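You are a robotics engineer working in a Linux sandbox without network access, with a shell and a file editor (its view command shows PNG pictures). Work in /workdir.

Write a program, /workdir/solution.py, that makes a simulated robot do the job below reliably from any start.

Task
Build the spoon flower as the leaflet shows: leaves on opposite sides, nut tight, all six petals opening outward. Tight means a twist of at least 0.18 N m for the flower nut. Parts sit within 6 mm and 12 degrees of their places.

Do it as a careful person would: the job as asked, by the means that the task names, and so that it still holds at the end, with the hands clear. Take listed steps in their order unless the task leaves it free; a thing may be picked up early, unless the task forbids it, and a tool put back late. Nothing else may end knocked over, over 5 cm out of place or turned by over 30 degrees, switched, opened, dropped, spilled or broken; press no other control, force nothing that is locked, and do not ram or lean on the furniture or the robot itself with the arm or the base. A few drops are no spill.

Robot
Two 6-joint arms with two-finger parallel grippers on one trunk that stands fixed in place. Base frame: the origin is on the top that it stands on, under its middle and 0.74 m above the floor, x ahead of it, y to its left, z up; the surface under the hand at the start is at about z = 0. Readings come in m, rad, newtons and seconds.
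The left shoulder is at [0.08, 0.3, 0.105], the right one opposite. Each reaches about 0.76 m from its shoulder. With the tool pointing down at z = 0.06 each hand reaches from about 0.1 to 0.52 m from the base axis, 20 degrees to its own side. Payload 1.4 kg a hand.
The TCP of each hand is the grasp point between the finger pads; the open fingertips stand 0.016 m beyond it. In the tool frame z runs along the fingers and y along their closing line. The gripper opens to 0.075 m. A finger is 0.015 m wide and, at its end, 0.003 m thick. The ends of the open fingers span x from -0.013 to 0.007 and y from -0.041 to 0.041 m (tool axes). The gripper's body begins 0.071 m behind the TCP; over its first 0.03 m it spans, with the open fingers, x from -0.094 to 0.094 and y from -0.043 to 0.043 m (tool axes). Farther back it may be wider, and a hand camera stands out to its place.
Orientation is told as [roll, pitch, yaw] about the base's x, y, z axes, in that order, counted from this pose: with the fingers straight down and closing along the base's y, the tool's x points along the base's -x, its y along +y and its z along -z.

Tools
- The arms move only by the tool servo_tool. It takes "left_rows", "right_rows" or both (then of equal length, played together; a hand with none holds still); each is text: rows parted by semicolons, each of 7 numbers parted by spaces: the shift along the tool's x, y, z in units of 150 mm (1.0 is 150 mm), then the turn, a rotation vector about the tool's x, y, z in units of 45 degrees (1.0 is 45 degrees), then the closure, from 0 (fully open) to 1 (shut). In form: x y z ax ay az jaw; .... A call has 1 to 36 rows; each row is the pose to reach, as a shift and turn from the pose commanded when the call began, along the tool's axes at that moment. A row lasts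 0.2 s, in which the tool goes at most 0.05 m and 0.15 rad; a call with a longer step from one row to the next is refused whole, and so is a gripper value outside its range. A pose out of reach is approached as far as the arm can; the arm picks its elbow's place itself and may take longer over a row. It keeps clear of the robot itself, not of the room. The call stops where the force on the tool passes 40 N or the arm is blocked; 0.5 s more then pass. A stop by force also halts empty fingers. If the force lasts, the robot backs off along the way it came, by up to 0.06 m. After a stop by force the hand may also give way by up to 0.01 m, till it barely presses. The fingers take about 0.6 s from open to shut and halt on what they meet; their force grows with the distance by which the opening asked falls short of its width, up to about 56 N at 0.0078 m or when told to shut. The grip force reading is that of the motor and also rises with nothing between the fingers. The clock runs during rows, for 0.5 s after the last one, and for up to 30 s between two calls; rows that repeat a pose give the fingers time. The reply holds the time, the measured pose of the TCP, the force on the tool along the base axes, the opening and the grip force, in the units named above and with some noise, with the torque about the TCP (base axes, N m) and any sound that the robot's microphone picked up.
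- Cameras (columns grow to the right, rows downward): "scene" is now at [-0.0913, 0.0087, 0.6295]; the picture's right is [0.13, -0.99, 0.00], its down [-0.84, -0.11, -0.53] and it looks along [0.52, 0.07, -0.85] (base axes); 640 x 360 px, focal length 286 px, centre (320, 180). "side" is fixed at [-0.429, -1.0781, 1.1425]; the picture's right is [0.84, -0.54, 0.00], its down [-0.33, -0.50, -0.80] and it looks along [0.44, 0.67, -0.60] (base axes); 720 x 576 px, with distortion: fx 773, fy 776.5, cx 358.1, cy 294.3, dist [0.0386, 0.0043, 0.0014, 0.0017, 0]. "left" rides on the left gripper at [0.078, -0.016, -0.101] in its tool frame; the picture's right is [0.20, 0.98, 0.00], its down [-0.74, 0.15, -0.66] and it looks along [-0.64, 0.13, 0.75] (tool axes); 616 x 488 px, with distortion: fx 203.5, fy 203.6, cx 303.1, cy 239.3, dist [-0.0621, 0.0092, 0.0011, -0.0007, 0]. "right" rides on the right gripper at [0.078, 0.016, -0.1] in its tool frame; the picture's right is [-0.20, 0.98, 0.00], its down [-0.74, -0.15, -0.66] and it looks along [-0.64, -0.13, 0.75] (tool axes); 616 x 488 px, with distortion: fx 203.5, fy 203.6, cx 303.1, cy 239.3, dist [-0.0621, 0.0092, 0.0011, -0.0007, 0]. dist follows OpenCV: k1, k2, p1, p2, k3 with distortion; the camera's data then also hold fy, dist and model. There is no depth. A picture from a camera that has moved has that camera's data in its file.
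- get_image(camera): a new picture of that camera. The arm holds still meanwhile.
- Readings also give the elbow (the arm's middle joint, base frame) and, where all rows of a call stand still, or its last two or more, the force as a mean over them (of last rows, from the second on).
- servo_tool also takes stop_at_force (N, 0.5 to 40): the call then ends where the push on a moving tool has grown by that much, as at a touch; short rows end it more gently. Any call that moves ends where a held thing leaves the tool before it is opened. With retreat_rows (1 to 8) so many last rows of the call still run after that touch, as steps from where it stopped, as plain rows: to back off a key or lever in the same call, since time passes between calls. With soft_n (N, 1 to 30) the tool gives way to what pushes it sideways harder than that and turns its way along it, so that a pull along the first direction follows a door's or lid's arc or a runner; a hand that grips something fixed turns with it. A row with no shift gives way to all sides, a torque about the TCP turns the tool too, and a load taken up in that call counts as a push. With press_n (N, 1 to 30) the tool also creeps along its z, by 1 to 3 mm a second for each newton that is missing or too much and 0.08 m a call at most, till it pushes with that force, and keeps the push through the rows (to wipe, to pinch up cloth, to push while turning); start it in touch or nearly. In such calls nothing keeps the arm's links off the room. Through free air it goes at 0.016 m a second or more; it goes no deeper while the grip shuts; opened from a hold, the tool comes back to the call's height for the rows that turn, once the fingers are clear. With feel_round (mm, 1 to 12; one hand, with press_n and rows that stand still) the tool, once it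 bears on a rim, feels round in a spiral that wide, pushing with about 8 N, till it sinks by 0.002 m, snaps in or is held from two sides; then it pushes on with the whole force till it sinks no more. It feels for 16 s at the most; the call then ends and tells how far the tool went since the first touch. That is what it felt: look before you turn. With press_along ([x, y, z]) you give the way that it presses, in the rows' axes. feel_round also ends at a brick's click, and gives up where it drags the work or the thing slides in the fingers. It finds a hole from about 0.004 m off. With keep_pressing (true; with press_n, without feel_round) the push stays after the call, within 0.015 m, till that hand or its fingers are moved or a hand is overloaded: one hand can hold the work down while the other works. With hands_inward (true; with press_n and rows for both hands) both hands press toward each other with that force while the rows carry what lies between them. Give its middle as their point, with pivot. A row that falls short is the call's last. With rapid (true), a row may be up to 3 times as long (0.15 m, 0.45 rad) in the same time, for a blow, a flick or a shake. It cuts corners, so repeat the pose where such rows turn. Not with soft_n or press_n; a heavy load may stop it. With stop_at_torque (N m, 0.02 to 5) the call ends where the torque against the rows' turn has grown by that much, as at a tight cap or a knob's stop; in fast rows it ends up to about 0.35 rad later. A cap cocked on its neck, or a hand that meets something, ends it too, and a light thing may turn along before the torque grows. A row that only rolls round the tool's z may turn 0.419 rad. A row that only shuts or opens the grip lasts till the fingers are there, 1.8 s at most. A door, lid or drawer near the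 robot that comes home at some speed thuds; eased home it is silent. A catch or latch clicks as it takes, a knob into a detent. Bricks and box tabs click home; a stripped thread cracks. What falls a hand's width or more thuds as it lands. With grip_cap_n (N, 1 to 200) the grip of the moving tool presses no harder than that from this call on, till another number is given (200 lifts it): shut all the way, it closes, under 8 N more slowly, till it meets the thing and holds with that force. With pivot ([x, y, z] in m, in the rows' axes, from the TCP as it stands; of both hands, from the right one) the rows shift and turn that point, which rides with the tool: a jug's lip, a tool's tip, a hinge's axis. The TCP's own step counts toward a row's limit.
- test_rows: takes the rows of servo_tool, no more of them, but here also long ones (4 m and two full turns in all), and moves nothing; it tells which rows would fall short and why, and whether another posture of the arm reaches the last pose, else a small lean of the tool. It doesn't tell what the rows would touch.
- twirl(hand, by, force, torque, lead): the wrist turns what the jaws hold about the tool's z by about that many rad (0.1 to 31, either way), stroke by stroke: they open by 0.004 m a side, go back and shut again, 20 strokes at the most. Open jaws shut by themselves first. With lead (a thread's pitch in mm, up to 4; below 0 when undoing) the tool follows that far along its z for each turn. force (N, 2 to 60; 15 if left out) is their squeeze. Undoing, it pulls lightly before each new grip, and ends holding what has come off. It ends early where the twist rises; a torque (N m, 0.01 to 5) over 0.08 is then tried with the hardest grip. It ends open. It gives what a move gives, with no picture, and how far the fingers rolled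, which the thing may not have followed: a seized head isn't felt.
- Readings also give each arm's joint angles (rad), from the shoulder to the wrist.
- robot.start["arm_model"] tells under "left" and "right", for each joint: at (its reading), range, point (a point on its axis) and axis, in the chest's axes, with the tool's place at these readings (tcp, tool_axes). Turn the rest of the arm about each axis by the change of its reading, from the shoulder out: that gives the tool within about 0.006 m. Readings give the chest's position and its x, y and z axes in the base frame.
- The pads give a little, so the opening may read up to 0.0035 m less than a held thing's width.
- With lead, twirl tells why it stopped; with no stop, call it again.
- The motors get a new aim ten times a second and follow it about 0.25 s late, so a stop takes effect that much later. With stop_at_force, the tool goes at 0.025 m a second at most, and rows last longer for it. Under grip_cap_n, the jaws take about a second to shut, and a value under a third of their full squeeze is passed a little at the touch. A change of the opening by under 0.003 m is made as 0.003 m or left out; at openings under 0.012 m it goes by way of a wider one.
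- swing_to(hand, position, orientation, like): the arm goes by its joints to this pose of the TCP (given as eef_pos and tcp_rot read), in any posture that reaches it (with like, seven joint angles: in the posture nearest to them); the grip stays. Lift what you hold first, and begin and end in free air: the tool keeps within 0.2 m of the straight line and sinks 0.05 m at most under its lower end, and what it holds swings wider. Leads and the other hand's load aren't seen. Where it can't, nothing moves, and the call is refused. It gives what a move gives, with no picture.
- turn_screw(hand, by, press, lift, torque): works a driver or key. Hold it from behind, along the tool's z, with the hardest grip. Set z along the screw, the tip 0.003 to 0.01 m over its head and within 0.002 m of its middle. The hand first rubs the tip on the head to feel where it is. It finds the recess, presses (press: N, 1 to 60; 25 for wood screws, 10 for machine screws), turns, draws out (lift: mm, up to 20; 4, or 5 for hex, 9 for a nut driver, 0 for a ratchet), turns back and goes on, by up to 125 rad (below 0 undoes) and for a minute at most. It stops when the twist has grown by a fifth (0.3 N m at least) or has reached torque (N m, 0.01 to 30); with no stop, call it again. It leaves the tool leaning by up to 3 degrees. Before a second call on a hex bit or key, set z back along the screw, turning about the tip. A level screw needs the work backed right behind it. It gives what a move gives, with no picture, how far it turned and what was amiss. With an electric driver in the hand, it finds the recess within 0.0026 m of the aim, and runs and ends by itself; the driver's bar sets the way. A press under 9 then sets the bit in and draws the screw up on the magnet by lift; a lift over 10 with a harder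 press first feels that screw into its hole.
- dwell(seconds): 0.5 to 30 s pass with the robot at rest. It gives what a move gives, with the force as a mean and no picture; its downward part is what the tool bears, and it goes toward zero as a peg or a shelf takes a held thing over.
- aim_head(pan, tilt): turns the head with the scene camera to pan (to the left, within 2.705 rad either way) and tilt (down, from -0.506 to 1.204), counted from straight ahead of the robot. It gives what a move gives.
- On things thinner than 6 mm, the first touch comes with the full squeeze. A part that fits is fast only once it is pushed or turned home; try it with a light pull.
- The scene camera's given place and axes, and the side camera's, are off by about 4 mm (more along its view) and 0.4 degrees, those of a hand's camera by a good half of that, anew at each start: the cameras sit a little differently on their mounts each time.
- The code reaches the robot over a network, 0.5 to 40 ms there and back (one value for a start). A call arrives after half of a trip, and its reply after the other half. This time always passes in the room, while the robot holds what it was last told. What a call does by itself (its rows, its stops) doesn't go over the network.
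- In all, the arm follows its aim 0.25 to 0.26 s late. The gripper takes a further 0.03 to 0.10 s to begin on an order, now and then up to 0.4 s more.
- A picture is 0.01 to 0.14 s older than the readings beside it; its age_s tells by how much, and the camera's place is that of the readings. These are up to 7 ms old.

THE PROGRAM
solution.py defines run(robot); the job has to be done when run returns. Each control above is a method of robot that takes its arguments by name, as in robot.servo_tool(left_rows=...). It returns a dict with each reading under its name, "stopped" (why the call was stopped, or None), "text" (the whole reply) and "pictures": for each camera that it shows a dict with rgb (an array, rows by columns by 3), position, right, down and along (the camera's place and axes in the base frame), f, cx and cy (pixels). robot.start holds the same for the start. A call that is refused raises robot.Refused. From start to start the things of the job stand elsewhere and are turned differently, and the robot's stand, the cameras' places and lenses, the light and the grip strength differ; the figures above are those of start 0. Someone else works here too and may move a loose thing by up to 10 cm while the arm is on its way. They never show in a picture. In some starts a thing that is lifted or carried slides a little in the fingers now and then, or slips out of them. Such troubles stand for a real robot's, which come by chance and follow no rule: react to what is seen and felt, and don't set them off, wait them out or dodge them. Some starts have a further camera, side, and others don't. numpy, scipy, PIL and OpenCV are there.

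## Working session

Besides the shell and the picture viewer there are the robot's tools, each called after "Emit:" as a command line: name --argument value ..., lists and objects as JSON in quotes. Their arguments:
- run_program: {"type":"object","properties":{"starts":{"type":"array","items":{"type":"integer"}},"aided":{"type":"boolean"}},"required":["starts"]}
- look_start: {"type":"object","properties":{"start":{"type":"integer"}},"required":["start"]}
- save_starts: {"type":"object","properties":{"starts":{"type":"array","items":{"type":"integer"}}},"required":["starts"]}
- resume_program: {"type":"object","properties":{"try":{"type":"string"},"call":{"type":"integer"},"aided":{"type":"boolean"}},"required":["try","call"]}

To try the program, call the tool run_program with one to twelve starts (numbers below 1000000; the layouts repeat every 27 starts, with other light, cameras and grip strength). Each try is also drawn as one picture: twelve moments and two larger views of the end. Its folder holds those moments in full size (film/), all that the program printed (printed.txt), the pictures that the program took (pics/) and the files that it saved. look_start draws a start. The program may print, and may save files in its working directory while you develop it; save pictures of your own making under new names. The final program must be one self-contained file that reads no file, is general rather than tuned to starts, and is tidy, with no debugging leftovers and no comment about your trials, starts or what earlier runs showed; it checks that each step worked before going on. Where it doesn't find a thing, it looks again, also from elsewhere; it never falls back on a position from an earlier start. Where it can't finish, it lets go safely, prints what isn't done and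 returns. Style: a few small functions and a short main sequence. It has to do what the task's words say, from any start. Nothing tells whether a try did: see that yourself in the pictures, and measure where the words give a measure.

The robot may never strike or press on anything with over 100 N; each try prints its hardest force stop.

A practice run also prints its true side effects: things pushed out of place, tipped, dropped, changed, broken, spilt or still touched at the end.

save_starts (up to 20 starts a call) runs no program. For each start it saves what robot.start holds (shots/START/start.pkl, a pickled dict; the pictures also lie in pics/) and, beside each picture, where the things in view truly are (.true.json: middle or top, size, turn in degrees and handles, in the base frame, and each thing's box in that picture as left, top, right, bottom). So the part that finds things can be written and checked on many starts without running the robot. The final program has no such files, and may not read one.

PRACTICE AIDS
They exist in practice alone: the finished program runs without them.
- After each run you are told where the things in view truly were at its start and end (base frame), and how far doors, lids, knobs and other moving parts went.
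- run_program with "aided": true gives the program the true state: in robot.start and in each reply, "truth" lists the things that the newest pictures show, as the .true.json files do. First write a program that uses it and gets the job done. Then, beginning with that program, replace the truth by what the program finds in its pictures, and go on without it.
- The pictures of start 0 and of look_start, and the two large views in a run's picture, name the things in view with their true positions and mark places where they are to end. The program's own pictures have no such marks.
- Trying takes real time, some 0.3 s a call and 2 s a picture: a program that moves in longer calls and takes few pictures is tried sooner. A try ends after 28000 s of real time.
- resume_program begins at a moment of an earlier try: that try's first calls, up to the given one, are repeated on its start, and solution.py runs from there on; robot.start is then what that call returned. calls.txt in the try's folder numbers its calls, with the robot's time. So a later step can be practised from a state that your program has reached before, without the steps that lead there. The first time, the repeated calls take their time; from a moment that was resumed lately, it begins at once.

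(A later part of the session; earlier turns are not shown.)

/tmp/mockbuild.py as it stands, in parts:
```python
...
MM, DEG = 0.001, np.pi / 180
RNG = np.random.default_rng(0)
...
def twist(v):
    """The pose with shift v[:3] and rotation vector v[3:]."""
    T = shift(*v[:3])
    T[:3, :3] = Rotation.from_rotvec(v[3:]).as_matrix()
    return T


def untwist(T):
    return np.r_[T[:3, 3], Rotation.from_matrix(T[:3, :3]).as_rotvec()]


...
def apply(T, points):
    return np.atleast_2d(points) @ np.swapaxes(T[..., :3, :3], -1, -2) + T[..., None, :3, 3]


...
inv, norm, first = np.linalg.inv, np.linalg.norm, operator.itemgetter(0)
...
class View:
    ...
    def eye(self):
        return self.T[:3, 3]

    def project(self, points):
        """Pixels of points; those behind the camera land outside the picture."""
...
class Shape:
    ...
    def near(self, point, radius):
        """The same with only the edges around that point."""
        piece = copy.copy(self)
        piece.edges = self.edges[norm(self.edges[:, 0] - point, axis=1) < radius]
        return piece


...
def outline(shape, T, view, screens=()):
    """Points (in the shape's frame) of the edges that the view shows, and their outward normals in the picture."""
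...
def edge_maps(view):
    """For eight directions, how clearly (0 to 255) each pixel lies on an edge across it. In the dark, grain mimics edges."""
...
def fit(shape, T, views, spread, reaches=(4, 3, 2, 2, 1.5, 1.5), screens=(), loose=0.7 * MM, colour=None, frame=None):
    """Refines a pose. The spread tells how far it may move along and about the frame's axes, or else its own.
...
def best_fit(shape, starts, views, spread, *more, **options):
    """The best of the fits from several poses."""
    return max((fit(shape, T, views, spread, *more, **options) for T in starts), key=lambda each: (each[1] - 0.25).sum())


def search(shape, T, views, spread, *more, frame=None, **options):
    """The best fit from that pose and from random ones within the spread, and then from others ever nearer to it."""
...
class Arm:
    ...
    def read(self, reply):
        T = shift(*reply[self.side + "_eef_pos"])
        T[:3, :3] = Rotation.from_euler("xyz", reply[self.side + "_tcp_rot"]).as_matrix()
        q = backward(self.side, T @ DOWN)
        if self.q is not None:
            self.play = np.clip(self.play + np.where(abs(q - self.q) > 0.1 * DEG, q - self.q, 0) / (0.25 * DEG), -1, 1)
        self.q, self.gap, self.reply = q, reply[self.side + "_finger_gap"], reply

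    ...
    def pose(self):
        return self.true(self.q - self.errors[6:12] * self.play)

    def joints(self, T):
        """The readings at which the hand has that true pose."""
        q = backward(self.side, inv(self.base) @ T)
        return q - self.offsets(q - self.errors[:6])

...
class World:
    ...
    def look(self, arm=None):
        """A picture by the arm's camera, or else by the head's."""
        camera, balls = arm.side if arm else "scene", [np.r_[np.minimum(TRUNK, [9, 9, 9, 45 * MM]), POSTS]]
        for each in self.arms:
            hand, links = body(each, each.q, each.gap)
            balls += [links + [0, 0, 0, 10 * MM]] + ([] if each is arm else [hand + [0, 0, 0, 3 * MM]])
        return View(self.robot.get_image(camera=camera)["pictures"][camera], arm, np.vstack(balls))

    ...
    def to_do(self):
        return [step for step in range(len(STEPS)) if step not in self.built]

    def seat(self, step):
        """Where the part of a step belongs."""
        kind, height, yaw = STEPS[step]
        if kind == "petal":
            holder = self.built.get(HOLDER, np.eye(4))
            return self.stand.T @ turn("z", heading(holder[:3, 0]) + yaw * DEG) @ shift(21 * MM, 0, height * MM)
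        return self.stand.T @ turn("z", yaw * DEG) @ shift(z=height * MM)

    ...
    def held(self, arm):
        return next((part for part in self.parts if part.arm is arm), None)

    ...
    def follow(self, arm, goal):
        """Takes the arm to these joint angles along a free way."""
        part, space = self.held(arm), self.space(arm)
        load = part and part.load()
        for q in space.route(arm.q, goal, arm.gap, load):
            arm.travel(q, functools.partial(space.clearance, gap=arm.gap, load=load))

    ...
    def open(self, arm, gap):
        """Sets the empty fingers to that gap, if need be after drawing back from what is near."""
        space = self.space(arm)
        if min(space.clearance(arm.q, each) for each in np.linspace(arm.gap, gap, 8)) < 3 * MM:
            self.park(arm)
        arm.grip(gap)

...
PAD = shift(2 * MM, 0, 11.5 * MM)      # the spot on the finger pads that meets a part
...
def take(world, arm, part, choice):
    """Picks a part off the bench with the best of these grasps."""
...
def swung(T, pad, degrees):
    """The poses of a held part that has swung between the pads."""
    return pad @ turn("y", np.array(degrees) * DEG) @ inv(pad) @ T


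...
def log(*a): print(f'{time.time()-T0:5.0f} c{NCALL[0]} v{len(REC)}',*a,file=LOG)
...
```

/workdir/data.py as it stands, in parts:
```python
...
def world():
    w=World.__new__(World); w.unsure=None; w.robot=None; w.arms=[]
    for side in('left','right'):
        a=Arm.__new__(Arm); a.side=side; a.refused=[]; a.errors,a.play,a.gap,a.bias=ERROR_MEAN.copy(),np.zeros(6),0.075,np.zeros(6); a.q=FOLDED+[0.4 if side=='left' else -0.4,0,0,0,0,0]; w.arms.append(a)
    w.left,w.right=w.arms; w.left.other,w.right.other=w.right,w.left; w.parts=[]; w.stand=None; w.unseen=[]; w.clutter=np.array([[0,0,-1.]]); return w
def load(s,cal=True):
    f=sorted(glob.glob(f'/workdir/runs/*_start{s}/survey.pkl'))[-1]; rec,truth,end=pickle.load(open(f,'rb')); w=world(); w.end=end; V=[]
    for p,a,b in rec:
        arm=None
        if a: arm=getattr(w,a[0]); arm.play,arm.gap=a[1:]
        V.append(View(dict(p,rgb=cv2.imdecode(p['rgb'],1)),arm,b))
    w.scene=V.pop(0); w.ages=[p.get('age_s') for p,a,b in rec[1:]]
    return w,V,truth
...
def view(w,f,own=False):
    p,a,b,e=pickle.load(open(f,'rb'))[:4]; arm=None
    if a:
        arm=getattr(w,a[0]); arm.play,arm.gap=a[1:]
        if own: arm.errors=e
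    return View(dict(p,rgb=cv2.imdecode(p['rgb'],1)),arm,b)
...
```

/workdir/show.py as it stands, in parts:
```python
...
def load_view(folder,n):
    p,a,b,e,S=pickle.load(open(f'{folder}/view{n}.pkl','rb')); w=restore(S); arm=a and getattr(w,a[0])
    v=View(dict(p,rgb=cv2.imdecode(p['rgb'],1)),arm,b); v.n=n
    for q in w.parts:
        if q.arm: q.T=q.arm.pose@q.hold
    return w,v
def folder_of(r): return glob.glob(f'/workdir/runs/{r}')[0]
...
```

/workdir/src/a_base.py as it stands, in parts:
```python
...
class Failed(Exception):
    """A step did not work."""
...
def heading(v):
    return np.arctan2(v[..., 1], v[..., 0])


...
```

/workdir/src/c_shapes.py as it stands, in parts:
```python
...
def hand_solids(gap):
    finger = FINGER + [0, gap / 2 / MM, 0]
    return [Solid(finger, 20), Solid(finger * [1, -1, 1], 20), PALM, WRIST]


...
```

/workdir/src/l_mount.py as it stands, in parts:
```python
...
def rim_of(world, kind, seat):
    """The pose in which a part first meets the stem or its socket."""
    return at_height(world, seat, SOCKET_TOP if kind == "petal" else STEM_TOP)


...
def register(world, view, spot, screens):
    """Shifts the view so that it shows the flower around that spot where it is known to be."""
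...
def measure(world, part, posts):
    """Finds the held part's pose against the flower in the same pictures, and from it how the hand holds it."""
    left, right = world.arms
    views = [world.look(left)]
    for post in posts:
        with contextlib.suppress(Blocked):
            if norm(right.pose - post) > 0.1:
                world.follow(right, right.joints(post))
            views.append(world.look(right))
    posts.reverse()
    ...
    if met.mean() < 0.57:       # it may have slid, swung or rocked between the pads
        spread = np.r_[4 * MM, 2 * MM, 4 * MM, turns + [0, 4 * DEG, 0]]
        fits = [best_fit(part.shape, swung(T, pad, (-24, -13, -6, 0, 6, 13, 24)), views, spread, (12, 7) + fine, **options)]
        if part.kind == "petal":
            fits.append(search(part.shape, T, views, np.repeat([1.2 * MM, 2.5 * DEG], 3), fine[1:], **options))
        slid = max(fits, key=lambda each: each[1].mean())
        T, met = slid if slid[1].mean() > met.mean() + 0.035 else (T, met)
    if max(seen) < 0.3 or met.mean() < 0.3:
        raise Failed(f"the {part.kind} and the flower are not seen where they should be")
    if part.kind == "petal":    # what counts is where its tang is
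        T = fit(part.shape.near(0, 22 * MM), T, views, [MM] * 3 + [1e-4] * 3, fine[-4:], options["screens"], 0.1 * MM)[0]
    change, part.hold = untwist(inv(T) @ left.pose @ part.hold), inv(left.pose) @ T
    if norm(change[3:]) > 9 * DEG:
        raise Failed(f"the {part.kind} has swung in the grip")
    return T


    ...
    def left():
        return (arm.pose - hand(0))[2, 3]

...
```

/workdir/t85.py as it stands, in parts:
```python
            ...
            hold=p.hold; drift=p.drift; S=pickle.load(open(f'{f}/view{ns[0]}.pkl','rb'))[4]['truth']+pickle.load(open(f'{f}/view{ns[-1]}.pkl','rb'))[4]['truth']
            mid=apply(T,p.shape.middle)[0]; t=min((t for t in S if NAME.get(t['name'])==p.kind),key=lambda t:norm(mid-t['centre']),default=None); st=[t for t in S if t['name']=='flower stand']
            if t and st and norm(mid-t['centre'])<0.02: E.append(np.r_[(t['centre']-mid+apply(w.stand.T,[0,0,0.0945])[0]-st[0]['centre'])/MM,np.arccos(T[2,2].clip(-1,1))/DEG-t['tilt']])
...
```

View /workdir/v/a.png

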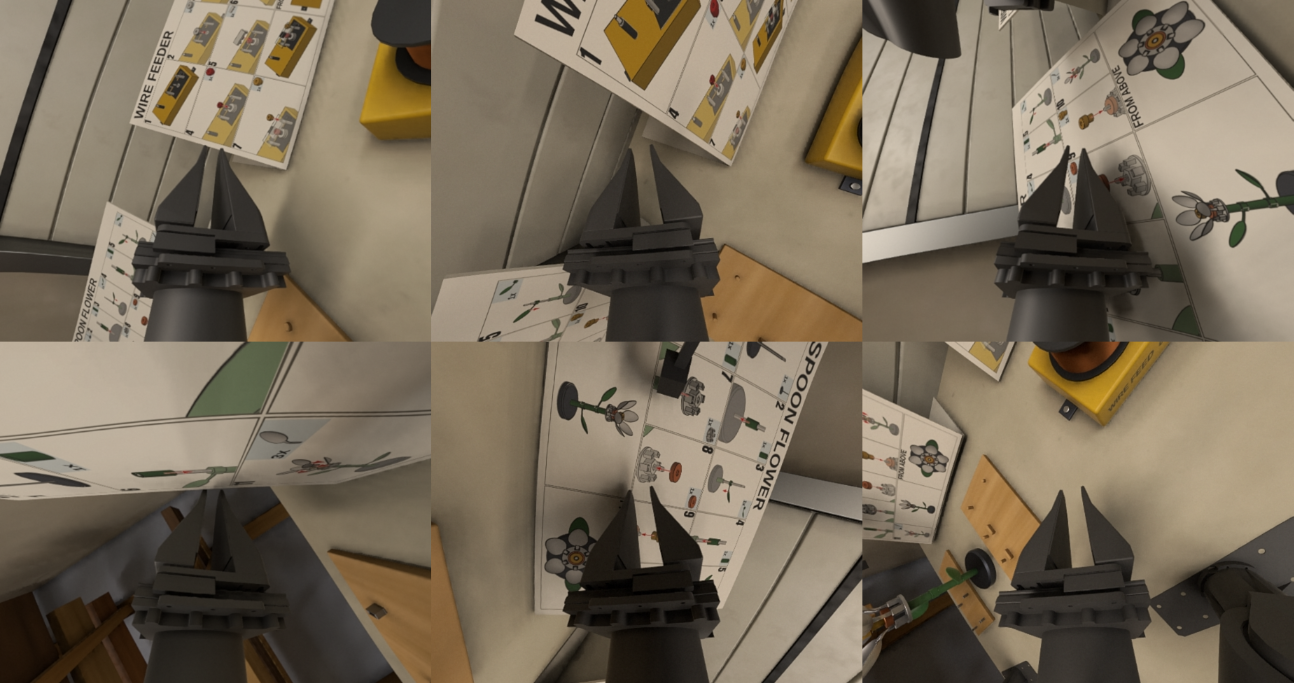

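```bash
cd /workdir; export OMP_NUM_THREADS=1; python3 - <<'EOF'
import pickle,numpy as np
f='runs/062_start187'; last=None
for n in range(419,643):
    S=pickle.load(open(f'{f}/view{n}.pkl','rb'))[4]['truth'] or []
    P=[(tuple(np.round(t['centre'],3)),t['tilt']) for t in S if t['name']=='spoon petal' and abs(t['centre'][2]-0.193)>0.003]
    if P and P!=last: print(n,P); last=P
    elif P: print(n,end=' ')
EOF
cat src/i_find.py | sed -n 1,214p
```

```text
419 [((np.float64(0.322), np.float64(0.084), np.float64(0.204)), 4)]
420 [((np.float64(0.317), np.float64(0.084), np.float64(0.185)), 19)]
421 422 423 424 425 426 427 428 429 430 431 432 433 434 435 436 437 438 439 440 441 442 443 444 445 446 447 448 449 450 451 452 453 454 455 456 457 458 459 460 461 462 463 464 465 466 467 468 469 470 471 472 473 474 475 476 477 478 479 480 481 482 483 484 485 486 487 488 489 490 491 492 [((np.float64(0.321), np.float64(0.075), np.float64(0.181)), 45)]
493 [((np.float64(0.318), np.float64(0.098), np.float64(0.189)), 12)]
494 [((np.float64(0.319), np.float64(0.098), np.float64(0.19)), 12)]
495 496 497 498 499 500 501 502 503 504 505 506 507 508 509 510 511 512 513 514 515 516 517 518 519 520 521 522 523 524 525 526 527 528 529 530 531 532 533 534 535 536 537 538 539 540 541 542 543 544 545 546 547 548 549 550 551 552 553 554 555 556 557 558 559 560 561 562 563 564 565 566 567 568 569 570 571 572 573 574 575 576 577 578 579 580 581 582 583 584 585 586 587 588 589 590 591 [((np.float64(0.136), np.float64(0.043), np.float64(0.003)), 58)]
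592 593 594 595 596 597 598 599 600 601 602 603 604 605 606 607 608 609 610 611 612 613 614 615 616 617 618 619 620 621 622 623 624 625 626 627 628 629 630 631 632 633 634 635 636 637 638 639 640 641 642 # ---------------------------------------------------------------- finding things in pictures

# Colours, as two channels less those of the bench.
COLOURS = {"bench": (0, 0), "wood": (0.34, 0.75), "green": (-0.65, 0.15), "orange": (0.8, 0.95), "yellow": (0.35, 1.5),
           "steel": (-0.07, -0.22), "slate": (-0.15, -0.48)}
STEEL = list(COLOURS).index("steel")
# Each kind of thing: its colour and the pitches in which it can lie.
KINDS = {"stand": ("slate", [0]), "stem board": ("wood", [0]), "petal board": ("wood", [0]),
         "holder": ("steel", [0, 180]), "petal": ("steel", [58, -130]), "leaf": ("green", [20, -160]),
         "sleeve": ("green", [0, 90]), "disc": ("orange", [0]), "nut": ("yellow", [0, 93, 180])}
# Turns that leave a part's outline much the same.
TWINS = {kind: [frame @ turn(axis, np.pi) @ inv(frame) for axis in "xyz"] for kind, frame in BOWLS.items()}
TWINS["holder"] = turn("z", np.array([15, 30, 45]) * DEG)
PITCH = 3 * MM


def grid(x, y, z, pitch):
    return np.stack(np.meshgrid(*[np.arange(a, b + pitch / 2, pitch) for a, b in (x, y, z)], indexing="ij"), -1)


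def bench_tone(views, cells):
    """The tone in which these pictures mostly show the cells."""
    tone = np.vstack([sample(tones(view), view.project(cells))[view.shows(view.project(cells))] for view in views])
    usual = np.median(tone, 0)
    for share in 0.6, 0.4, 0.3, 0.2, 0.2:
        usual = tone[np.argsort((abs(tone - usual) / [0.5, 0.1, 0.15]).max(1))[:int(len(tone) * share) + 1]].mean(0)
    return usual


def colours(tone, widest):
    """The number of each pixel's colour. Grey areas that are wider than any part get a number of their own."""
    label = norm(tone[:, :, None, 1:] - np.float32(list(COLOURS.values())), axis=-1).argmin(-1).astype(np.uint8)
    for ground, scale in (0, [0.3, 9, 9]), (1, [9, 9, 0.2]):    # steel mirrors the bench and the wood, but not quite
        odd = np.zeros(label.shape)
        for width in 9, 2, 1, 1:
            bare = np.float32((label == ground) & (odd < width))
            usual = cv2.blur(bare[..., None] * tone, (91, 91)) / (cv2.blur(bare, (91, 91))[..., None] + 1e-3)
            odd = norm((tone - usual) / np.float32(scale), axis=-1)
        label[(label == ground) & (odd > 1)] = STEEL
    grey = cv2.morphologyEx(np.uint8(label >= STEEL), cv2.MORPH_CLOSE, np.ones((7, 7)))
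    wide = cv2.distanceTransform(np.uint8(cv2.distanceTransform(grey, cv2.DIST_L2, 3) < widest / 2), cv2.DIST_L2, 3) < widest / 2
    label[wide & (label == STEEL)] = len(COLOURS)
    return label


def vote(view, cells, labels):
    """The label that the view sees at each cell, and how much its vote weighs."""
    pixels = view.project(cells)
    return sample(labels, pixels.round()), view.shows(pixels) / np.maximum(norm(cells - view.eye, axis=-1), 0.25) ** 3


class Votes:
    """For each small cell above the bench, the share of the cameras that see it in each colour."""

    def __init__(self, views, edge, end):
        self.cells = grid((-0.05, 0.7), (edge, end + 0.03), (0, 0.06), PITCH).astype(np.float32)
        self.share = np.zeros((len(COLOURS),) + self.cells.shape[:-1], np.float32)
        self.weight, self.views = np.full_like(self.share[0], 10), []
        self.likely, self.checked = np.ones_like(self.weight[..., :1]), []
        cells = self.cells[30:180:3, 50:-10:3, 0]
        self.bench = {arm: bench_tone([view for view in views if view.arm is arm], cells) for arm in {v.arm for v in views}}
        for view in views:
            self.add(view)

    def add(self, view):
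        self.views.append(view)
        view.colours = colours(tones(view) - self.bench[view.arm], int(view.f[0] * 0.06 / view.eye[2]))
        lines = np.float32([cv2.pyrDown(cv2.GaussianBlur(each, (0, 0), 1.5)) for each in edge_maps(view)])
        view.lines = np.int8((lines - lines.mean(0)).clip(max=127))
        for row, cells in enumerate(self.cells.reshape(len(self.cells), -1, 3)):
            seen, weight = (each.reshape(self.weight.shape[1:]) for each in vote(view, cells, view.colours))
            weight *= seen < len(COLOURS)
            self.weight[row] += weight
            self.share[:, row] += (np.equal.outer(range(len(COLOURS)), seen) - self.share[:, row]) * (weight / self.weight[row])

    def bench_end(self):
        """The y at which the bench's colour gives out."""
        bare = np.median(self.share[0, 50:190, -25:, 0], 0)
        return self.cells[0, -25:, 0, 1][np.gradient(bare).argmin()]

    def discount(self, clutter):
        """Makes the colours count less where large things stand and on the arms' base plates."""
        spots = self.cells[..., :1, :2]
        plates = [(abs(spots - shoulder[:2]) < [0.04, 0.105]).all(-1) for shoulder in SHOULDER.values()]
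        tall = cKDTree(clutter[clutter[:, 2] > 0.04, :2]).query(spots)[0] < 5 * MM
        self.likely[plates[0] | plates[1] | ndimage.binary_opening(tall, np.ones((13, 13, 1)))] = 0.25

    def at(self, colour, points):
        index = np.moveaxis((points - self.cells[0, 0, 0]) / PITCH, -1, 0)
        return ndimage.map_coordinates(self.share[list(COLOURS).index(colour)], index, order=1, mode="nearest")

    def suit(self, kind, pitch, T, count=150):
        """How much more of its colour there is inside than around a thing in each of these poses."""
        inside, outside = (self.at(KINDS[kind][0], apply(T, points[:count])) for points in probes(kind, pitch)[1:])
        return (inside - outside).mean(-1)

    def peaks(self, kind, count):
        """Places where the kind's colour stands out in a patch of about its size."""
        size = np.sort(np.ptp(SHAPES[kind].points, axis=0))[0 if kind == "stand" else 1] / PITCH / 3.5
        share = self.share[list(COLOURS).index(KINDS[kind][0]), ..., :6 if kind in FIXTURES else None] * self.likely
        patch = ndimage.gaussian_filter(share, (size, size, 1)) - ndimage.gaussian_filter(share, (2 * size, 2 * size, 1))
        top = patch.max(2)
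        i, j = np.nonzero((top == ndimage.maximum_filter(top, int(2 * size) + 1)) & (top > 0.025))
        return self.cells[i, j, patch[i, j].argmax(1)][np.argsort(-top[i, j])[:count]].astype(float)

    def tiles(self):
        """Places all over the bench, wherever there is a trace of steel."""
        used = (ndimage.uniform_filter(self.share[STEEL, :, :, 3], 9) > 0.1) & (self.likely[..., 0] == 1)
        some = np.s_[RNG.integers(12)::12, RNG.integers(12)::12]
        return self.cells[:, :, 3][some][used[some]].astype(float)

    def nearest(self, point):
        return sorted((v for v in self.views if v.shows(v.project(point))), key=lambda v: norm(v.eye - point))[:8]


@functools.cache
def probes(kind, pitch):
    """The pose of a thing that lies at the origin in that pitch, its points just inside its outline and others just outside."""
    lying = np.eye(4) if kind in FIXTURES else resting(kind, pitch)
    skin = apply(lying, SHAPES[kind].skin)
    skin = skin[skin[:, 2] < (0.021 if kind == "stand" else 1)]
    width, seen = np.ptp(skin[:, 1]), skin[RNG.integers(len(skin), size=9000)]
    step = unit(RNG.normal(size=seen.shape) * [1, 1, 0]) * RNG.uniform(6 * MM, 6 * MM + width / 5, (len(seen), 1))
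    outside = cKDTree(skin[:, :2]).query((seen + step)[:, :2])[0] > 4 * MM
    return lying, *(apply(inv(lying), points[outside][:150]) for points in (seen, seen + step))


def guess(votes, kind, pitch, place, yaw):
    """The pose near that place and yaw that best suits the votes, and how well it does."""
    lying, inside, _ = probes(kind, pitch)
    size = np.ptp(apply(lying, inside)[:, :2], axis=0).max()
    tries = RNG.uniform(-1, 1, (300, 4)) * [size / 5, size / 5, 8 * MM, np.pi / 2] + [*place[:2], 5 * MM, yaw]
    for scale in 0.7, 0.4, 0.2, 0.1, 0:
        tries[:, 2] = tries[:, 2].clip(0, 11 * MM * (size < 0.1))
        T = shift(*tries[:, :3].T) @ turn("z", tries[:, 3]) @ lying
        merit = votes.suit(kind, pitch, T)
        order = np.argsort(-merit)
        tries = tries[order[:20]].repeat(8, 0) + RNG.normal(0, scale, (160, 4)) * [size / 12, size / 12, 8 * MM, 0.4]
    return T[order[0]], merit[order[0]]


def on_lines(views, edges, T):
    """How well these edges of a thing lie on lines in the pictures, for each of its poses."""
    points, total, count = apply(T, np.r_[edges[:, 0], edges[:, 0] + edges[:, 1] * MM]), 0, len(edges)
    for view in views:
        pixels, ahead = np.split(view.project(points), 2, 1)
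        direction, shown = np.round(heading(ahead - pixels) * 8 / np.pi + 4).astype(int) % 8, view.shows(pixels)
        at = np.ravel_multi_index((direction, *np.moveaxis(np.round(pixels / 2).astype(int), -1, 0)[::-1]), view.lines.shape, "clip")
        total, count = total + (view.lines.take(at) * shown).sum(1), count + shown.sum(1)
    return total / count / 255


def trace_petal(votes, pitch, place):
    """The pose of a petal near that place, by its sharp edges: as it mirrors what is around, its colour tells little."""
    def jolted(T, scale):
        jolts = shift(*RNG.normal(0, scale * 4 * MM, (3, len(T))))
        jolts[:, :3, :3] = Rotation.from_rotvec(RNG.normal(0, scale * 0.15, (len(T), 3))).as_matrix()
        return T @ BOWLS["petal"] @ jolts @ inv(BOWLS["petal"])

    edges, lying = SHAPES["petal"].edges, resting("petal", pitch)
    edges = edges[(edges[:, 2] * edges[:, 3]).sum(1) < 0.3]
    edges = edges[np.unique(np.round(edges[:, 0] / (6 * MM)), axis=0, return_index=True)[1]]
    spots = RNG.uniform([-22, -22, 0], [22, 22, 12], (2500, 3)) * MM + place * [1, 1, 0]
    T = jolted(shift(*spots.T) @ turn("z", RNG.uniform(0, 2 * np.pi, 2500)) @ shift(*-(lying @ BOWLS["petal"])[:2, 3]) @ lying, 0.7)
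    for scale, keep in (1, 40), (0.7, 30), (0.5, 20), (0.3, 10), (0, 1):
        T = T[np.argsort(-on_lines(votes.nearest(place), edges, T) - 0.12 * votes.suit("petal", pitch, T, 40))[:keep]]
        T = np.r_[T, jolted(T.repeat(15, 0), scale)]
    return T[0]


def examine(votes, kind, place, earlier=(), rounds=1):
    """The part of that kind that best suits the pictures of that place.
    Its score is the share of its edges that they show, and less if its colour is lacking."""
    shape, (colour, pitches), views = SHAPES[kind], KINDS[kind], votes.nearest(place)

    def best_of(poses, reaches=(5, 4, 3, 2, 2, 1.5)):
        return best_fit(shape, poses, views, [8 * MM] * 3 + [10 * DEG] * 3, reaches, loose=1.2 * MM, colour=colour)

    pitches = pitches + [0] * (kind in BOWLS)       # it may lean on something
    if kind == "petal":
        guesses, reaches = [trace_petal(votes, pitch, place) for pitch in pitches], (5,)
    else:
        guesses = [guess(votes, kind, pitch, place, yaw) for pitch in pitches for yaw in (0, np.pi)]
        guesses, reaches = [T for T, merit in guesses if merit > 0.15], (10, 8, 6, 6)
    if len(views) < 2 or not guesses:
        return Part(kind, shift(*place), 0)
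    T, met = best_of(guesses, reaches + (4, 3, 2, 2, 1.5))
    for _ in range(rounds if met.mean() > 0.28 else 0):
        T, met = best_of([T, *earlier] + [T @ twin for twin in TWINS.get(kind, ())])
        jolts = RNG.normal(size=(3, 6)) * np.repeat([1.5 * MM, 5 * DEG], 3)
        T, met = best_of([T] + [T @ shift(*shape.middle) @ twist(jolt) @ shift(*-shape.middle) for jolt in jolts])
    return Part(kind, T, met.mean() + 0.8 * min(0, votes.suit(kind, pitch_of(Part(kind, T)), T) - 0.25))


def clutter(views, things, edge, end):
    """Points on all else that stands on the bench: columns as high as most cameras see something unknown."""
    cells = grid((0.13, 0.73), (edge, end - 0.04), (0, 0.28), 2 * PITCH).astype(np.float32)
    known = np.vstack([apply(thing.T, thing.shape.skin) for thing in things])
    against, votes = np.zeros((2,) + cells.shape[:-1], np.float32)
    for view in views:
        printed = norm(np.gradient(tones(view)[..., 0]), axis=0) > 0.04
        unknown = cv2.morphologyEx(np.uint8(printed | (view.colours > 0)), cv2.MORPH_CLOSE, np.ones((13, 13)))
        covered = np.zeros_like(unknown)
        for thing in things:
            for solid in thing.shape.solids:
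                pixels = view.project(apply(thing.T, solid.points))
                cv2.fillConvexPoly(covered, cv2.convexHull(pixels.astype(np.int32)), 1)
        seen, weight = vote(view, cells, unknown & ~cv2.dilate(covered, np.ones((7, 7))))
        against, votes = against + weight * (1 - seen), votes + weight
    filled = np.minimum.accumulate(against <= 0.3 * votes, -1)
    filled &= filled[..., 2:3] & (cKDTree(known[:, :2]).query(cells[..., :1, :2])[0] > 0.01)
    leaflet = (cells[..., :1, :2] - things[0].T[:2, 3] > [0.1, -0.25]).all(-1)      # behind the stand, it leans back from its foot
    filled &= ~leaflet | (cells[..., 2] < 0.01 + 2.1 * 2 * PITCH * np.cumsum(filled[..., :1] & leaflet, 0))
    return cells[filled & ~ndimage.binary_erosion(filled)].astype(float)
```

```bash
cd /workdir; export OMP_NUM_THREADS=1; python3 - <<'EOF'
import glob,re,pickle,numpy as np
tot=0
for f in sorted(glob.glob('runs/05[6-9]_*')+glob.glob('runs/06*')):
    L=open(f+'/log.txt').read().split('\n')
    for i,l in enumerate(L):
        if 'lowered' in l:
            nxt=[x for x in L[i:i+8] if 'confirm' in x]
            if nxt and int(nxt[0].split('confirm ')[1].split()[0])>7:
                tot+=1
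                if 'False' in nxt[0]:
                    m=[x for x in L[i-6:i] if 'measure' in x][-1]; v=int(re.search(r' v(\d+)',nxt[0])[1])
                    P=[]
                    for n in range(v-4,v+12):
                        try: S=pickle.load(open(f'{f}/view{n}.pkl','rb'))[4]['truth'] or []
                        except Exception: continue
                        P+=[(round(t['centre'][2],3),t['tilt']) for t in S if t['name']=='spoon petal' and t['centre'][2]>0.05 and (abs(t['centre'][2]-0.193)>0.002 or t['tilt']>6)]
                    print(f[5:],nxt[0].split('confirm ')[1][:2],'v',v,set(P),m[m.index('measure'):][:210])
print(tot)
EOF
```

```text
057_start88 10 v 430 {(0.186, 21)} measure [41 47 43 44 43 41 37 42] off [ 0.15 -0.44 -4.86  0.94 -0.48 -0.77] hold [-0.4 -0.6  0.2  0.   1.2  0. ] true-seen [ 3.03  2.32 -0.91] yaw -158.0/-156 tilt 5/1.1
057_start92 8  v 335 set() measure [29 39 39 48 43 34 32 43] off [-0.42 -0.83 -5.8  -0.17 -0.5   0.37] hold [-0.2  0.1 -0.2  0.  -0.1  0. ] true-seen [ 1.81  0.57 -0.99] yaw -154.0/-153 tilt 3/0.5
058_start123 9  v 267 {(0.193, 8), (0.198, 2)} measure [55 55 57 55 56 50 53 53] off [ 1.6  -1.13 -3.15  0.02 -0.86  0.28] hold [ 0.  -0.   0.6  0.  -0.7 -0. ] true-seen [-2.03 -0.14 -0.77] yaw 30.0/28 tilt 2/0.9
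Traceback (most recent call last):
  File "<stdin>", line 4, in <module>
FileNotFoundError: [Errno 2] No such file or directory: 'runs/059_start131/log.txt'
```

```bash
cd /workdir; export OMP_NUM_THREADS=1; cat > t89.py <<'EOF'
import glob,re,pickle,os,numpy as np
tot=0
for f in sorted(glob.glob('runs/06*')):
    if not os.path.exists(f+'/log.txt'): continue
    L=open(f+'/log.txt').read().split('\n')
    for i,l in enumerate(L):
        if 'lowered' in l:
            nxt=[x for x in L[i:i+8] if 'confirm' in x]
            if nxt and int(nxt[0].split('confirm ')[1].split()[0])>7:
                tot+=1; m=[x for x in L[i-6:i] if 'measure' in x][-1]
                if 'False' in nxt[0]:
                    v=int(re.search(r' v(\d+)',nxt[0])[1])
                    P=[]
                    for n in range(v-4,v+12):
                        try: S=pickle.load(open(f'{f}/view{n}.pkl','rb'))[4]['truth'] or []
                        except Exception: continue
                        P+=[(round(t['centre'][2],3),t['tilt']) for t in S if t['name']=='spoon petal' and t['centre'][2]>0.05 and (abs(t['centre'][2]-0.193)>0.002 or t['tilt']>6)]
                    print(f[5:],nxt[0].split('confirm ')[1][:2],'v',v,set(P),m[m.index('measure'):][:210])
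                else: print(re.findall(r'\[(.*?)\]',m)[0].split()[-1],end=' ')
print(tot)
EOF
python3 t89.py
```

```text
59 66 65 73 30 62 77 66 49 65 55 64 52 51 60 54 53 30 69 69 55 63 62 70 47 61 63 74 75 59 61 49 66 57 060_start146 13 v 390 {(0.186, 19)} measure [50 56 70 61] off [-1.49  1.58 -2.81 -0.36 -0.16  0.25] hold [ 0.5  0.5 -0.3  0.  -0.5 -0. ] true-seen [-2.74 -1.94  1.14] yaw 84.0/85 tilt 2/0.4
64 59 70 65 58 72 43 68 59 64 61 65 77 61 67 68 57 64 69 64 62 46 57 69 86 62 54 73 65 56 57 57 57 65 55 48 61 58 062_start179 12 v 277 set() measure [54 45 58 58 57 40 52 46] off [ 1.26 -1.15 -2.51 -0.15 -0.29 -0.03] hold [-0.5 -0.   0.3 -0.  -0.2 -0. ] true-seen [ 2.01 -0.3   1.79] yaw -37.0/-36 tilt 2/0.3
62 54 47 58 57 42 46 71 53 66 73 062_start183 11 v 671 {(0.161, 63), (0.163, 60), (0.164, 62)} measure [58 55 58 57 57 57 56 39] off [  1.17   2.83 -10.42   2.45  -3.58   3.92] hold [-2.1 -2.8 -0.8 -5.  -1.9  1.4] true-seen [-1.06 -4.22  0.61] yaw 143.0/150 tilt 1/4.3
64 67 71 51 70 062_start187 13 v 424 {(0.185, 19)} measure [55 52 56 50 48 55 54 45] off [-0.52  0.51 -4.31  0.79 -0.11 -0.48] hold [ 1.   0.4  0.4 -0.  -1.2  0. ] true-seen [ 0.9   1.78 -0.34] yaw -160.0/-162 tilt 4/0.8
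59 93
```

```bash
cd /workdir; export OMP_NUM_THREADS=1; grep -n '"holder"\|"petal"\|socket' -i -A2 src/c_shapes.py | head -50; cat > t90.py <<'EOF'
"""brute-force the pose of a held petal: t90.py RUN firstview count"""
from show import *
def brute(run,n0,cnt):
    f=folder_of(run); W=[load_view(f,n) for n in range(n0,n0+cnt)]; w=W[0][0]; views=[v for _,v in W]; part=w.held(w.left); left=w.left
    pad,T,hand=left.pose@PAD,left.pose@part.hold,(hand_solids(left.gap),left.pose)
    seen=[register(w,v,T[:3,3],[hand,(part.shape.solids,T)]) for v in views]
    options=dict(screens=[hand,(w.stand.shape.solids,w.stand.T)],loose=0.25*MM,frame=pad)
    S=sum((pickle.load(open(f'{f}/view{n}.pkl','rb'))[4]['truth'] for n in range(n0,n0+cnt)),[])
    mid=apply(T,part.shape.middle)[0]; t=min((t for t in S if t['name']=='spoon petal'),key=lambda t:norm(mid-t['centre'])); st=[t for t in S if t['name']=='flower stand'][0]
    step=w.to_do()[0]; rim=rim_of(w,'petal',w.seat(step)); R=[]; t0=time.time()
    for j in RNG.normal(0,1,(150,6))*np.r_[[1.5*MM]*3,[3*DEG]*3]:
        X,met=fit(part.shape,pad@twist(j)@inv(pad)@T,views,np.repeat([1.2*MM,2.5*DEG],3),(4,3,2,2,1.5,1.5),**options); R.append(((met-.25).sum(),met.mean(),X))
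    R.sort(key=lambda r:-r[0]); print(run,n0,np.round(seen,2),'truth tilt',t['tilt'],round(time.time()-t0,1)); shown=[]
    for s,m,X in R:
        if all(norm((X-Y)[:3,3])>1.2*MM for Y in shown) and len(shown)<4:
            shown.append(X); e=(t['centre']-apply(X,part.shape.middle)[0]+apply(w.stand.T,[0,0,0.0945])[0]-st['centre'])/MM
            print('   ',round(s,1),round(m,3),'n',sum(norm((X-r[2])[:3,3])<1.2*MM for r in R),'off',(untwist(inv(rim)@X)/np.r_[[MM]*3,[DEG]*3]).round(1),'true-seen',e.round(1))
for a in sys.argv[1:]:
    r,n,c=a.split(','); brute(r,int(n),int(c))
EOF
for r in 060_start146 062_start179 057_start88; do grep -B7 -m1 "confirm 1[0-3] False" runs/$r/log.txt | grep measure | tail -2 | cut -c1-60; done; timeout 200 python3 t90.py 062_start187,417,3 062_start187,414,3 062_start187,411,3 062_start187,402,3
```

```text
121:BOWLS = {"leaf": shift(0.0593, 0, 0.0293) @ turn("y", -32 * DEG), "petal": shift(0.0238, 0, 0.0539) @ turn("y", -50.7 * DEG)}
122-PEGS = (-110, -55), (-110, 0), (-110, 55), (-50, 55), (20, 55), (100, -45), (100, 40)
123-SHAPES = {
--
132:    "holder": Shape([drum(26.8, 0, 4.4, 36), hexagon(12.5, 4, 18)] + six(box((17.8, 24.2), (-5.3, 5.3), (4.3, 18.3))),
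133-                    [ring(4.8, 18, 6, np.pi / 6)]),
134-    "disc": Shape([drum(15, 0, 8, 36)], [ring(4.5, 8)]),
--
136:    "petal": Shape([box((-1, 1), (-3.2, 3.2), (0, 24.8)), bar((0, 24.8), (7.3, 32.8), 6.2, 1.8), bowl(BOWLS["petal"], 57.7, 36.7, 0.14)]),
137-}
 3927 c2111 v386    measure [50 56 70 61] off [-1.49  1.58 -
 2819 c1672 v273    measure [54 45 58 58 57 40 52 46] off [ 
062_start187 417 [0.53 0.46 0.44] truth tilt 4 10.2
    80.2 0.549 n 2 off [-4.4 -3.5 -4.1 -1.8  2.4  1.5] true-seen [-0.8 -0.5  0.4]
    74.0 0.516 n 3 off [-3.  -4.7 -3.6 -2.7  1.6  2.1] true-seen [ 0.2 -0.5 -0.4]
    73.6 0.547 n 2 off [-2.6 -1.9 -4.  -0.9  1.3  0.3] true-seen [ 0.1  0.5 -0.1]
    70.5 0.497 n 2 off [-4.5 -6.1 -3.4 -4.3  3.3  4.2] true-seen [-0.4 -0.2  0.2]
062_start187 414 [0.53 0.49 0.46] truth tilt 3 10.3
    100.9 0.588 n 3 off [-2.8 -3.6  0.3 -2.   2.1  1.3] true-seen [-0.4 -0.  -1.2]
    79.2 0.547 n 5 off [ 1.1  0.2 -0.2  0.  -0.6 -1.3] true-seen [ 1.2  2.1 -1.6]
    72.2 0.532 n 4 off [ 0.1 -0.3 -1.1 -0.6 -0.   0.3] true-seen [ 0.5  2.4 -0.5]
    71.6 0.514 n 2 off [-1.4 -3.7 -0.2 -3.5  1.6  1.5] true-seen [ 0.3  1.3 -0.8]
062_start187 411 [0.48 0.46 0.49] truth tilt 3 10.2
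    89.3 0.556 n 6 off [-0.1  0.7  2.9  0.2 -0.2 -1.2] true-seen [ 1.2  2.2 -0.6]
    81.8 0.518 n 3 off [-3.4 -3.5  3.6 -3.   3.1  2.3] true-seen [ 0.3  1.  -0. ]
    81.1 0.519 n 3 off [-1.6 -0.8  4.2 -1.2  2.3  0.2] true-seen [ 1.3  2.2 -0.9]
    74.7 0.497 n 3 off [-4.  -3.9  4.9 -4.3  3.4 -0.7] true-seen [ 0.1  0.3 -1.2]
062_start187 402 [0.47 0.47 0.48] truth tilt 2 10.1
    106.4 0.604 n 9 off [-2.1 -1.1  3.8 -0.2  0.9  0.9] true-seen [-0.8 -0.  -0.1]
    95.2 0.577 n 5 off [ 0.3  1.7  3.3  1.3 -0.7 -0.6] true-seen [ 0.   1.6 -0.2]
    84.6 0.539 n 9 off [ 1.4  2.2  3.2  1.1 -1.3 -1.3] true-seen [ 0.6  2.3 -0.3]
    76.8 0.506 n 2 off [ 0.5  0.4  3.8  0.6 -0.9 -0.8] true-seen [ 0.4  0.9 -0.7]
```

```bash
cd /workdir; grep -n "def twist" -A14 src/a_base.py; grep -n "def apply" -A6 src/a_base.py; cat > var6.py <<'EOF'
import os
GAIN=float(os.environ.get('GAIN',0.035)); ALWAYS=float(os.environ.get('ALWAYS',0.66)); PRIOR=float(os.environ.get('PRIOR',0.002)); VERB=int(os.environ.get('VERB',0))
def scour(shape, T, views, spread, screens, frame):
    """Out of many poses within the spread, a few that lay the shape's outline best on edges."""
    def moved(jolts):
        return np.array([frame @ twist(jolt * spread) @ inv(frame) @ T for jolt in jolts])

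    def shown(view, points, normals, jolts):
        pixels, maps = view.project(apply(T, points)), edge_maps(view)
        pixels = pixels + np.tensordot(jolts, view.project(apply(moved(np.eye(6)), points)) - pixels, 1)
        x, y = np.moveaxis((pixels + 0.5).astype(int), -1, 0)
        direction = np.round(heading(normals) * 8 / np.pi).astype(int) % 8
        return maps.take((direction * maps.shape[1] + y) * maps.shape[2] + x, mode="clip").sum(1) / 255

    outlines, jolts = [outline(shape, T, view, screens) for view in views], RNG.normal(size=(8000, 6))
    count = sum(len(points) for points, _ in outlines)
    for scale, keep in (0.3, 80), (0.2, 40), (0.1, 20), (0, 200):
        merit = sum(shown(view, *each, jolts) for view, each in zip(views, outlines)) - PRIOR * count * (jolts ** 2).sum(1)
        best = jolts[np.argsort(-merit)[:keep]]
        jolts = np.r_[best, RNG.normal(best.repeat(30, 0), scale)]
    return moved(best[np.sort(np.unique(best.round(), axis=0, return_index=True)[1])[:6]])


def measure(world, part, posts):
    """Finds the held part's pose against the flower in the same pictures, and from it how the hand holds it."""
    left, right = world.arms
    views = [world.look(left)]
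    for post in posts:
        with contextlib.suppress(Blocked):
            if norm(right.pose - post) > 0.1:
                world.follow(right, right.joints(post))
            views.append(world.look(right))
    posts.reverse()
    pad, T, hand = left.pose @ PAD, left.pose @ part.hold, (hand_solids(left.gap), left.pose)
    seen = [register(world, view, T[:3, 3], [hand, (part.shape.solids, T)]) for view in views]
    options = dict(screens=[hand, (world.stand.shape.solids, world.stand.T)], loose=0.25 * MM, frame=pad)
    fine, turns = (5, 4, 3, 2, 2, 1.5, 1.5), np.array([0.01, 2 if part.kind == "petal" else 0.01, 0.01]) * DEG
    T, met = fit(part.shape, T, views, np.r_[[2 * MM] * 3, turns], fine, **options)
    fits = []; t0=time.time()
    if part.kind == "petal" and met.mean() < ALWAYS:
        spread = np.repeat([1.2 * MM, 2.5 * DEG], 3)
        fits.append(best_fit(part.shape, scour(part.shape, T, views, spread, options["screens"], pad), views, spread, fine[2:], **options))
    t1=time.time()
    if met.mean() < 0.57:       # it may have slid, swung or rocked between the pads
        spread = np.r_[4 * MM, 2 * MM, 4 * MM, turns + [0, 4 * DEG, 0]]
        fits.append(best_fit(part.shape, swung(T, pad, (-24, -13, -6, 0, 6, 13, 24)), views, spread, (12, 7) + fine, **options))
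    if VERB: print('    ',round(met.mean(),2),[(round(m.mean(),2),round(norm((X-T)[:3,3])/MM,1)) for X,m in fits],round(t1-t0,1))
    slid = max(fits + [(T,met)], key=lambda each: each[1].mean())
    T, met = slid if slid[1].mean() > met.mean() + GAIN else (T, met)
    if max(seen) < 0.3 or met.mean() < 0.3:
        raise Failed(f"the {part.kind} and the flower are not seen where they should be")
    if part.kind == "petal":    # what counts is where its tang is
        T = fit(part.shape.near(0, 22 * MM), T, views, [MM] * 3 + [1e-4] * 3, fine[-4:], options["screens"], 0.1 * MM)[0]
    change, part.hold = untwist(inv(T) @ left.pose @ part.hold), inv(left.pose) @ T
    if norm(change[3:]) > 9 * DEG:
        raise Failed(f"the {part.kind} has swung in the grip")
    return T
import time
EOF
export OMP_NUM_THREADS=1; (VERB=1 timeout 250 python3 t85.py '062_start187' 13 8 var6.py > o1.txt 2>&1 &  (timeout 250 python3 t85.py '060_start146,057_start88' 10,13 8 var6.py) > o2.txt 2>&1; wait); cat o1.txt o2.txt
```

```text
44:def twist(v):
45-    """The pose with shift v[:3] and rotation vector v[3:]."""
46-    T = shift(*v[:3])
47-    T[:3, :3] = Rotation.from_rotvec(v[3:]).as_matrix()
48-    return T
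49-
50-
51-def untwist(T):
52-    return np.r_[T[:3, 3], Rotation.from_matrix(T[:3, :3]).as_rotvec()]
53-
54-
55-def adjoint(T):
56-    """The matrix that turns small twists in that frame into twists in the base frame."""
57-    R = T[:3, :3]
58-    return np.block([[R, np.cross(T[:3, 3], R.T).T], [np.zeros((3, 3)), R]])
61:def apply(T, points):
62-    return np.atleast_2d(points) @ np.swapaxes(T[..., :3, :3], -1, -2) + T[..., None, :3, 3]
63-
64-
65-def unit(v):
66-    return v / (np.linalg.norm(v, axis=-1, keepdims=True) + 1e-12)
67-
     0.57 [(np.float64(0.59), np.float64(4.3)), (np.float64(0.58), np.float64(0.7))] 0.4
     0.53 [(np.float64(0.61), np.float64(3.1)), (np.float64(0.6), np.float64(2.3))] 0.4
     0.6 [(np.float64(0.57), np.float64(0.6))] 0.4
     0.58 [(np.float64(0.62), np.float64(1.8))] 0.4
     0.59 [(np.float64(0.57), np.float64(0.5))] 0.4
     0.58 [(np.float64(0.59), np.float64(0.7))] 0.4
     0.59 [(np.float64(0.58), np.float64(0.6))] 0.4
062_start187 13 0.7 0.7 0.7 1.2 0.3 0.6 0.6 mean [-0.2  0.1 -0.1  0.7] sd [0.4 0.5 0.6 0.7]
     0.34 [(np.float64(0.51), np.float64(2.4)), (np.float64(0.52), np.float64(1.5))] 0.4
     0.5 [(np.float64(0.57), np.float64(1.1)), (np.float64(0.6), np.float64(1.2))] 0.4
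     0.63 [(np.float64(0.64), np.float64(0.3))] 0.3
     0.61 [(np.float64(0.6), np.float64(0.8))] 0.4
     0.6 [(np.float64(0.62), np.float64(0.6))] 0.4
062_start187 13 1.4 1.0 1.1 1.0 0.9 mean [-0.7 -0.1 -0.4 -0.5] sd [0.1 0.8 0.3 0.1]
ALL rms [0.6  0.67 0.58 0.8 ] mean [-0.45  0.05 -0.25  0.16] >2.5mm 0 of 12 sd [0.26 0.67 0.46 0.4 ]
057_start88 10 0.2 0.3 1.1 1.4 1.5 0.8 1.1 1.9 mean [-0.2 -0.9 -0.9 -0.8] sd [0.4 0.6 0.3 0.6]
060_start146 10 0.1 0.9 0.8 0.8 mean [-0.6  0.2 -0.7  1.9] sd [0.3 0.3 0.3 0.2]
060_start146 13 28.3 28.3 mean [20. 20. 20. 20.] sd [0. 0. 0. 0.]
060_start146 13 1.0 1.6 0.3 1.2 1.0 0.3 0.2 0.9 mean [-0.8 -0.1 -1.  -0.4] sd [0.5 0.1 0.5 1. ]
ALL rms [6.07 6.07 6.1  6.15] mean [1.34 1.5  0.99 1.7 ] >2.5mm 2 of 22 sd [0.29 0.25 0.27 0.43]
```

```bash
cd /workdir; export OMP_NUM_THREADS=1; P='062_start17[069],062_start18[237],060_start137'; (timeout 280 python3 t85.py $P 11,12 6 var6.py > o1.txt 2>&1 &  timeout 280 python3 t85.py $P 11,12 6 > o2.txt 2>&1; wait); paste <(sed 's/mean.*//' o1.txt) <(sed 's/mean.*//' o2.txt | cut -d' ' -f3-); tail -1 o1.txt; tail -1 o2.txt
```

```text
060_start137 11 0.4 0.5 0.5 0.5 0.5 0.4 	0.4 0.5 0.5 0.5 0.5 0.4 
060_start137 12 1.1 1.0 0.1 0.3 0.6 0.5 	1.1 0.9 0.3 0.6 0.7 0.5 
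062_start170 11 1.0 0.2 1.0 0.9 0.9 	0.6 0.7 0.4 0.3 0.2 
062_start170 12 0.7 1.2 1.0 1.4 1.2 1.4 	2.1 1.9 0.8 1.1 0.9 1.0 
062_start176 11 1.2 0.4 0.4 0.1 0.7 1.0 	0.3 0.8 0.7 0.5 0.3 0.5 
062_start176 12 1.5 1.4 0.7 0.6 1.2 	1.5 1.4 0.7 0.6 1.1 
062_start179 11 0.2 0.9 0.9 	0.2 0.9 0.9 
062_start179 12 2.2 0.4 0.6 1.8 1.1 	2.2 0.5 0.7 0.3 0.6 
062_start179 12 0.7 0.7 0.4 	0.5 0.8 0.4 
062_start182 11 0.8 1.9 3.0 3.0 2.6 2.3 	0.8 2.1 3.1 1.4 1.1 0.3 
062_start182 12 1.0 0.4 0.6 0.6 0.5 0.8 	1.5 2.1 2.0 3.3 0.5 0.4 
062_start183 11 2.4 2.0 28.3 1.3 0.8 1.2 	2.4 1.9 1.6 0.7 0.3 0.7 
062_start183 11 0.4 0.5 2.0 0.1 2.0 1.1 	0.4 1.7 3.9 1.4 2.0 5.6 
062_start183 11 2.7 4.5 5.7 4.5 2.0 28.3 	2.6 3.4 4.9 4.6 8.5 3.8 
062_start183 11 0.6 1.5 2.2 1.7 1.8 1.0 	0.8 1.2 2.1 1.5 1.0 2.4 
062_start183 11 1.8 0.8 1.9 0.8 0.9 1.1 	2.1 28.3 28.3 1.2 1.7 1.5 
062_start183 11 3.8 5.9 6.5 7.9 6.8 4.9 	3.8 6.8 8.9 9.4 10.3 2.7 
062_start187 11 0.6 1.1 0.9 1.3 1.1 0.7 	0.4 0.2 1.0 1.3 0.4 0.5 
062_start187 12 1.4 2.6 0.2 0.1 1.0 0.6 	0.9 0.8 0.8 0.4 0.7 0.7 
ALL rms [2.9  3.33 2.95 3.58] 	[2.87 3.65 3.04 3.37] 
ALL rms [2.9  3.33 2.95 3.58] mean [ 0.25 -0.15  0.01  1.17] >2.5mm 16 of 105 sd [1.26 1.36 1.24 1.76]
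ALL rms [2.87 3.65 3.04 3.37] mean [ 0.34 -0.37  0.16  0.54] >2.5mm 18 of 105 sd [1.   1.31 0.99 1.45]
```

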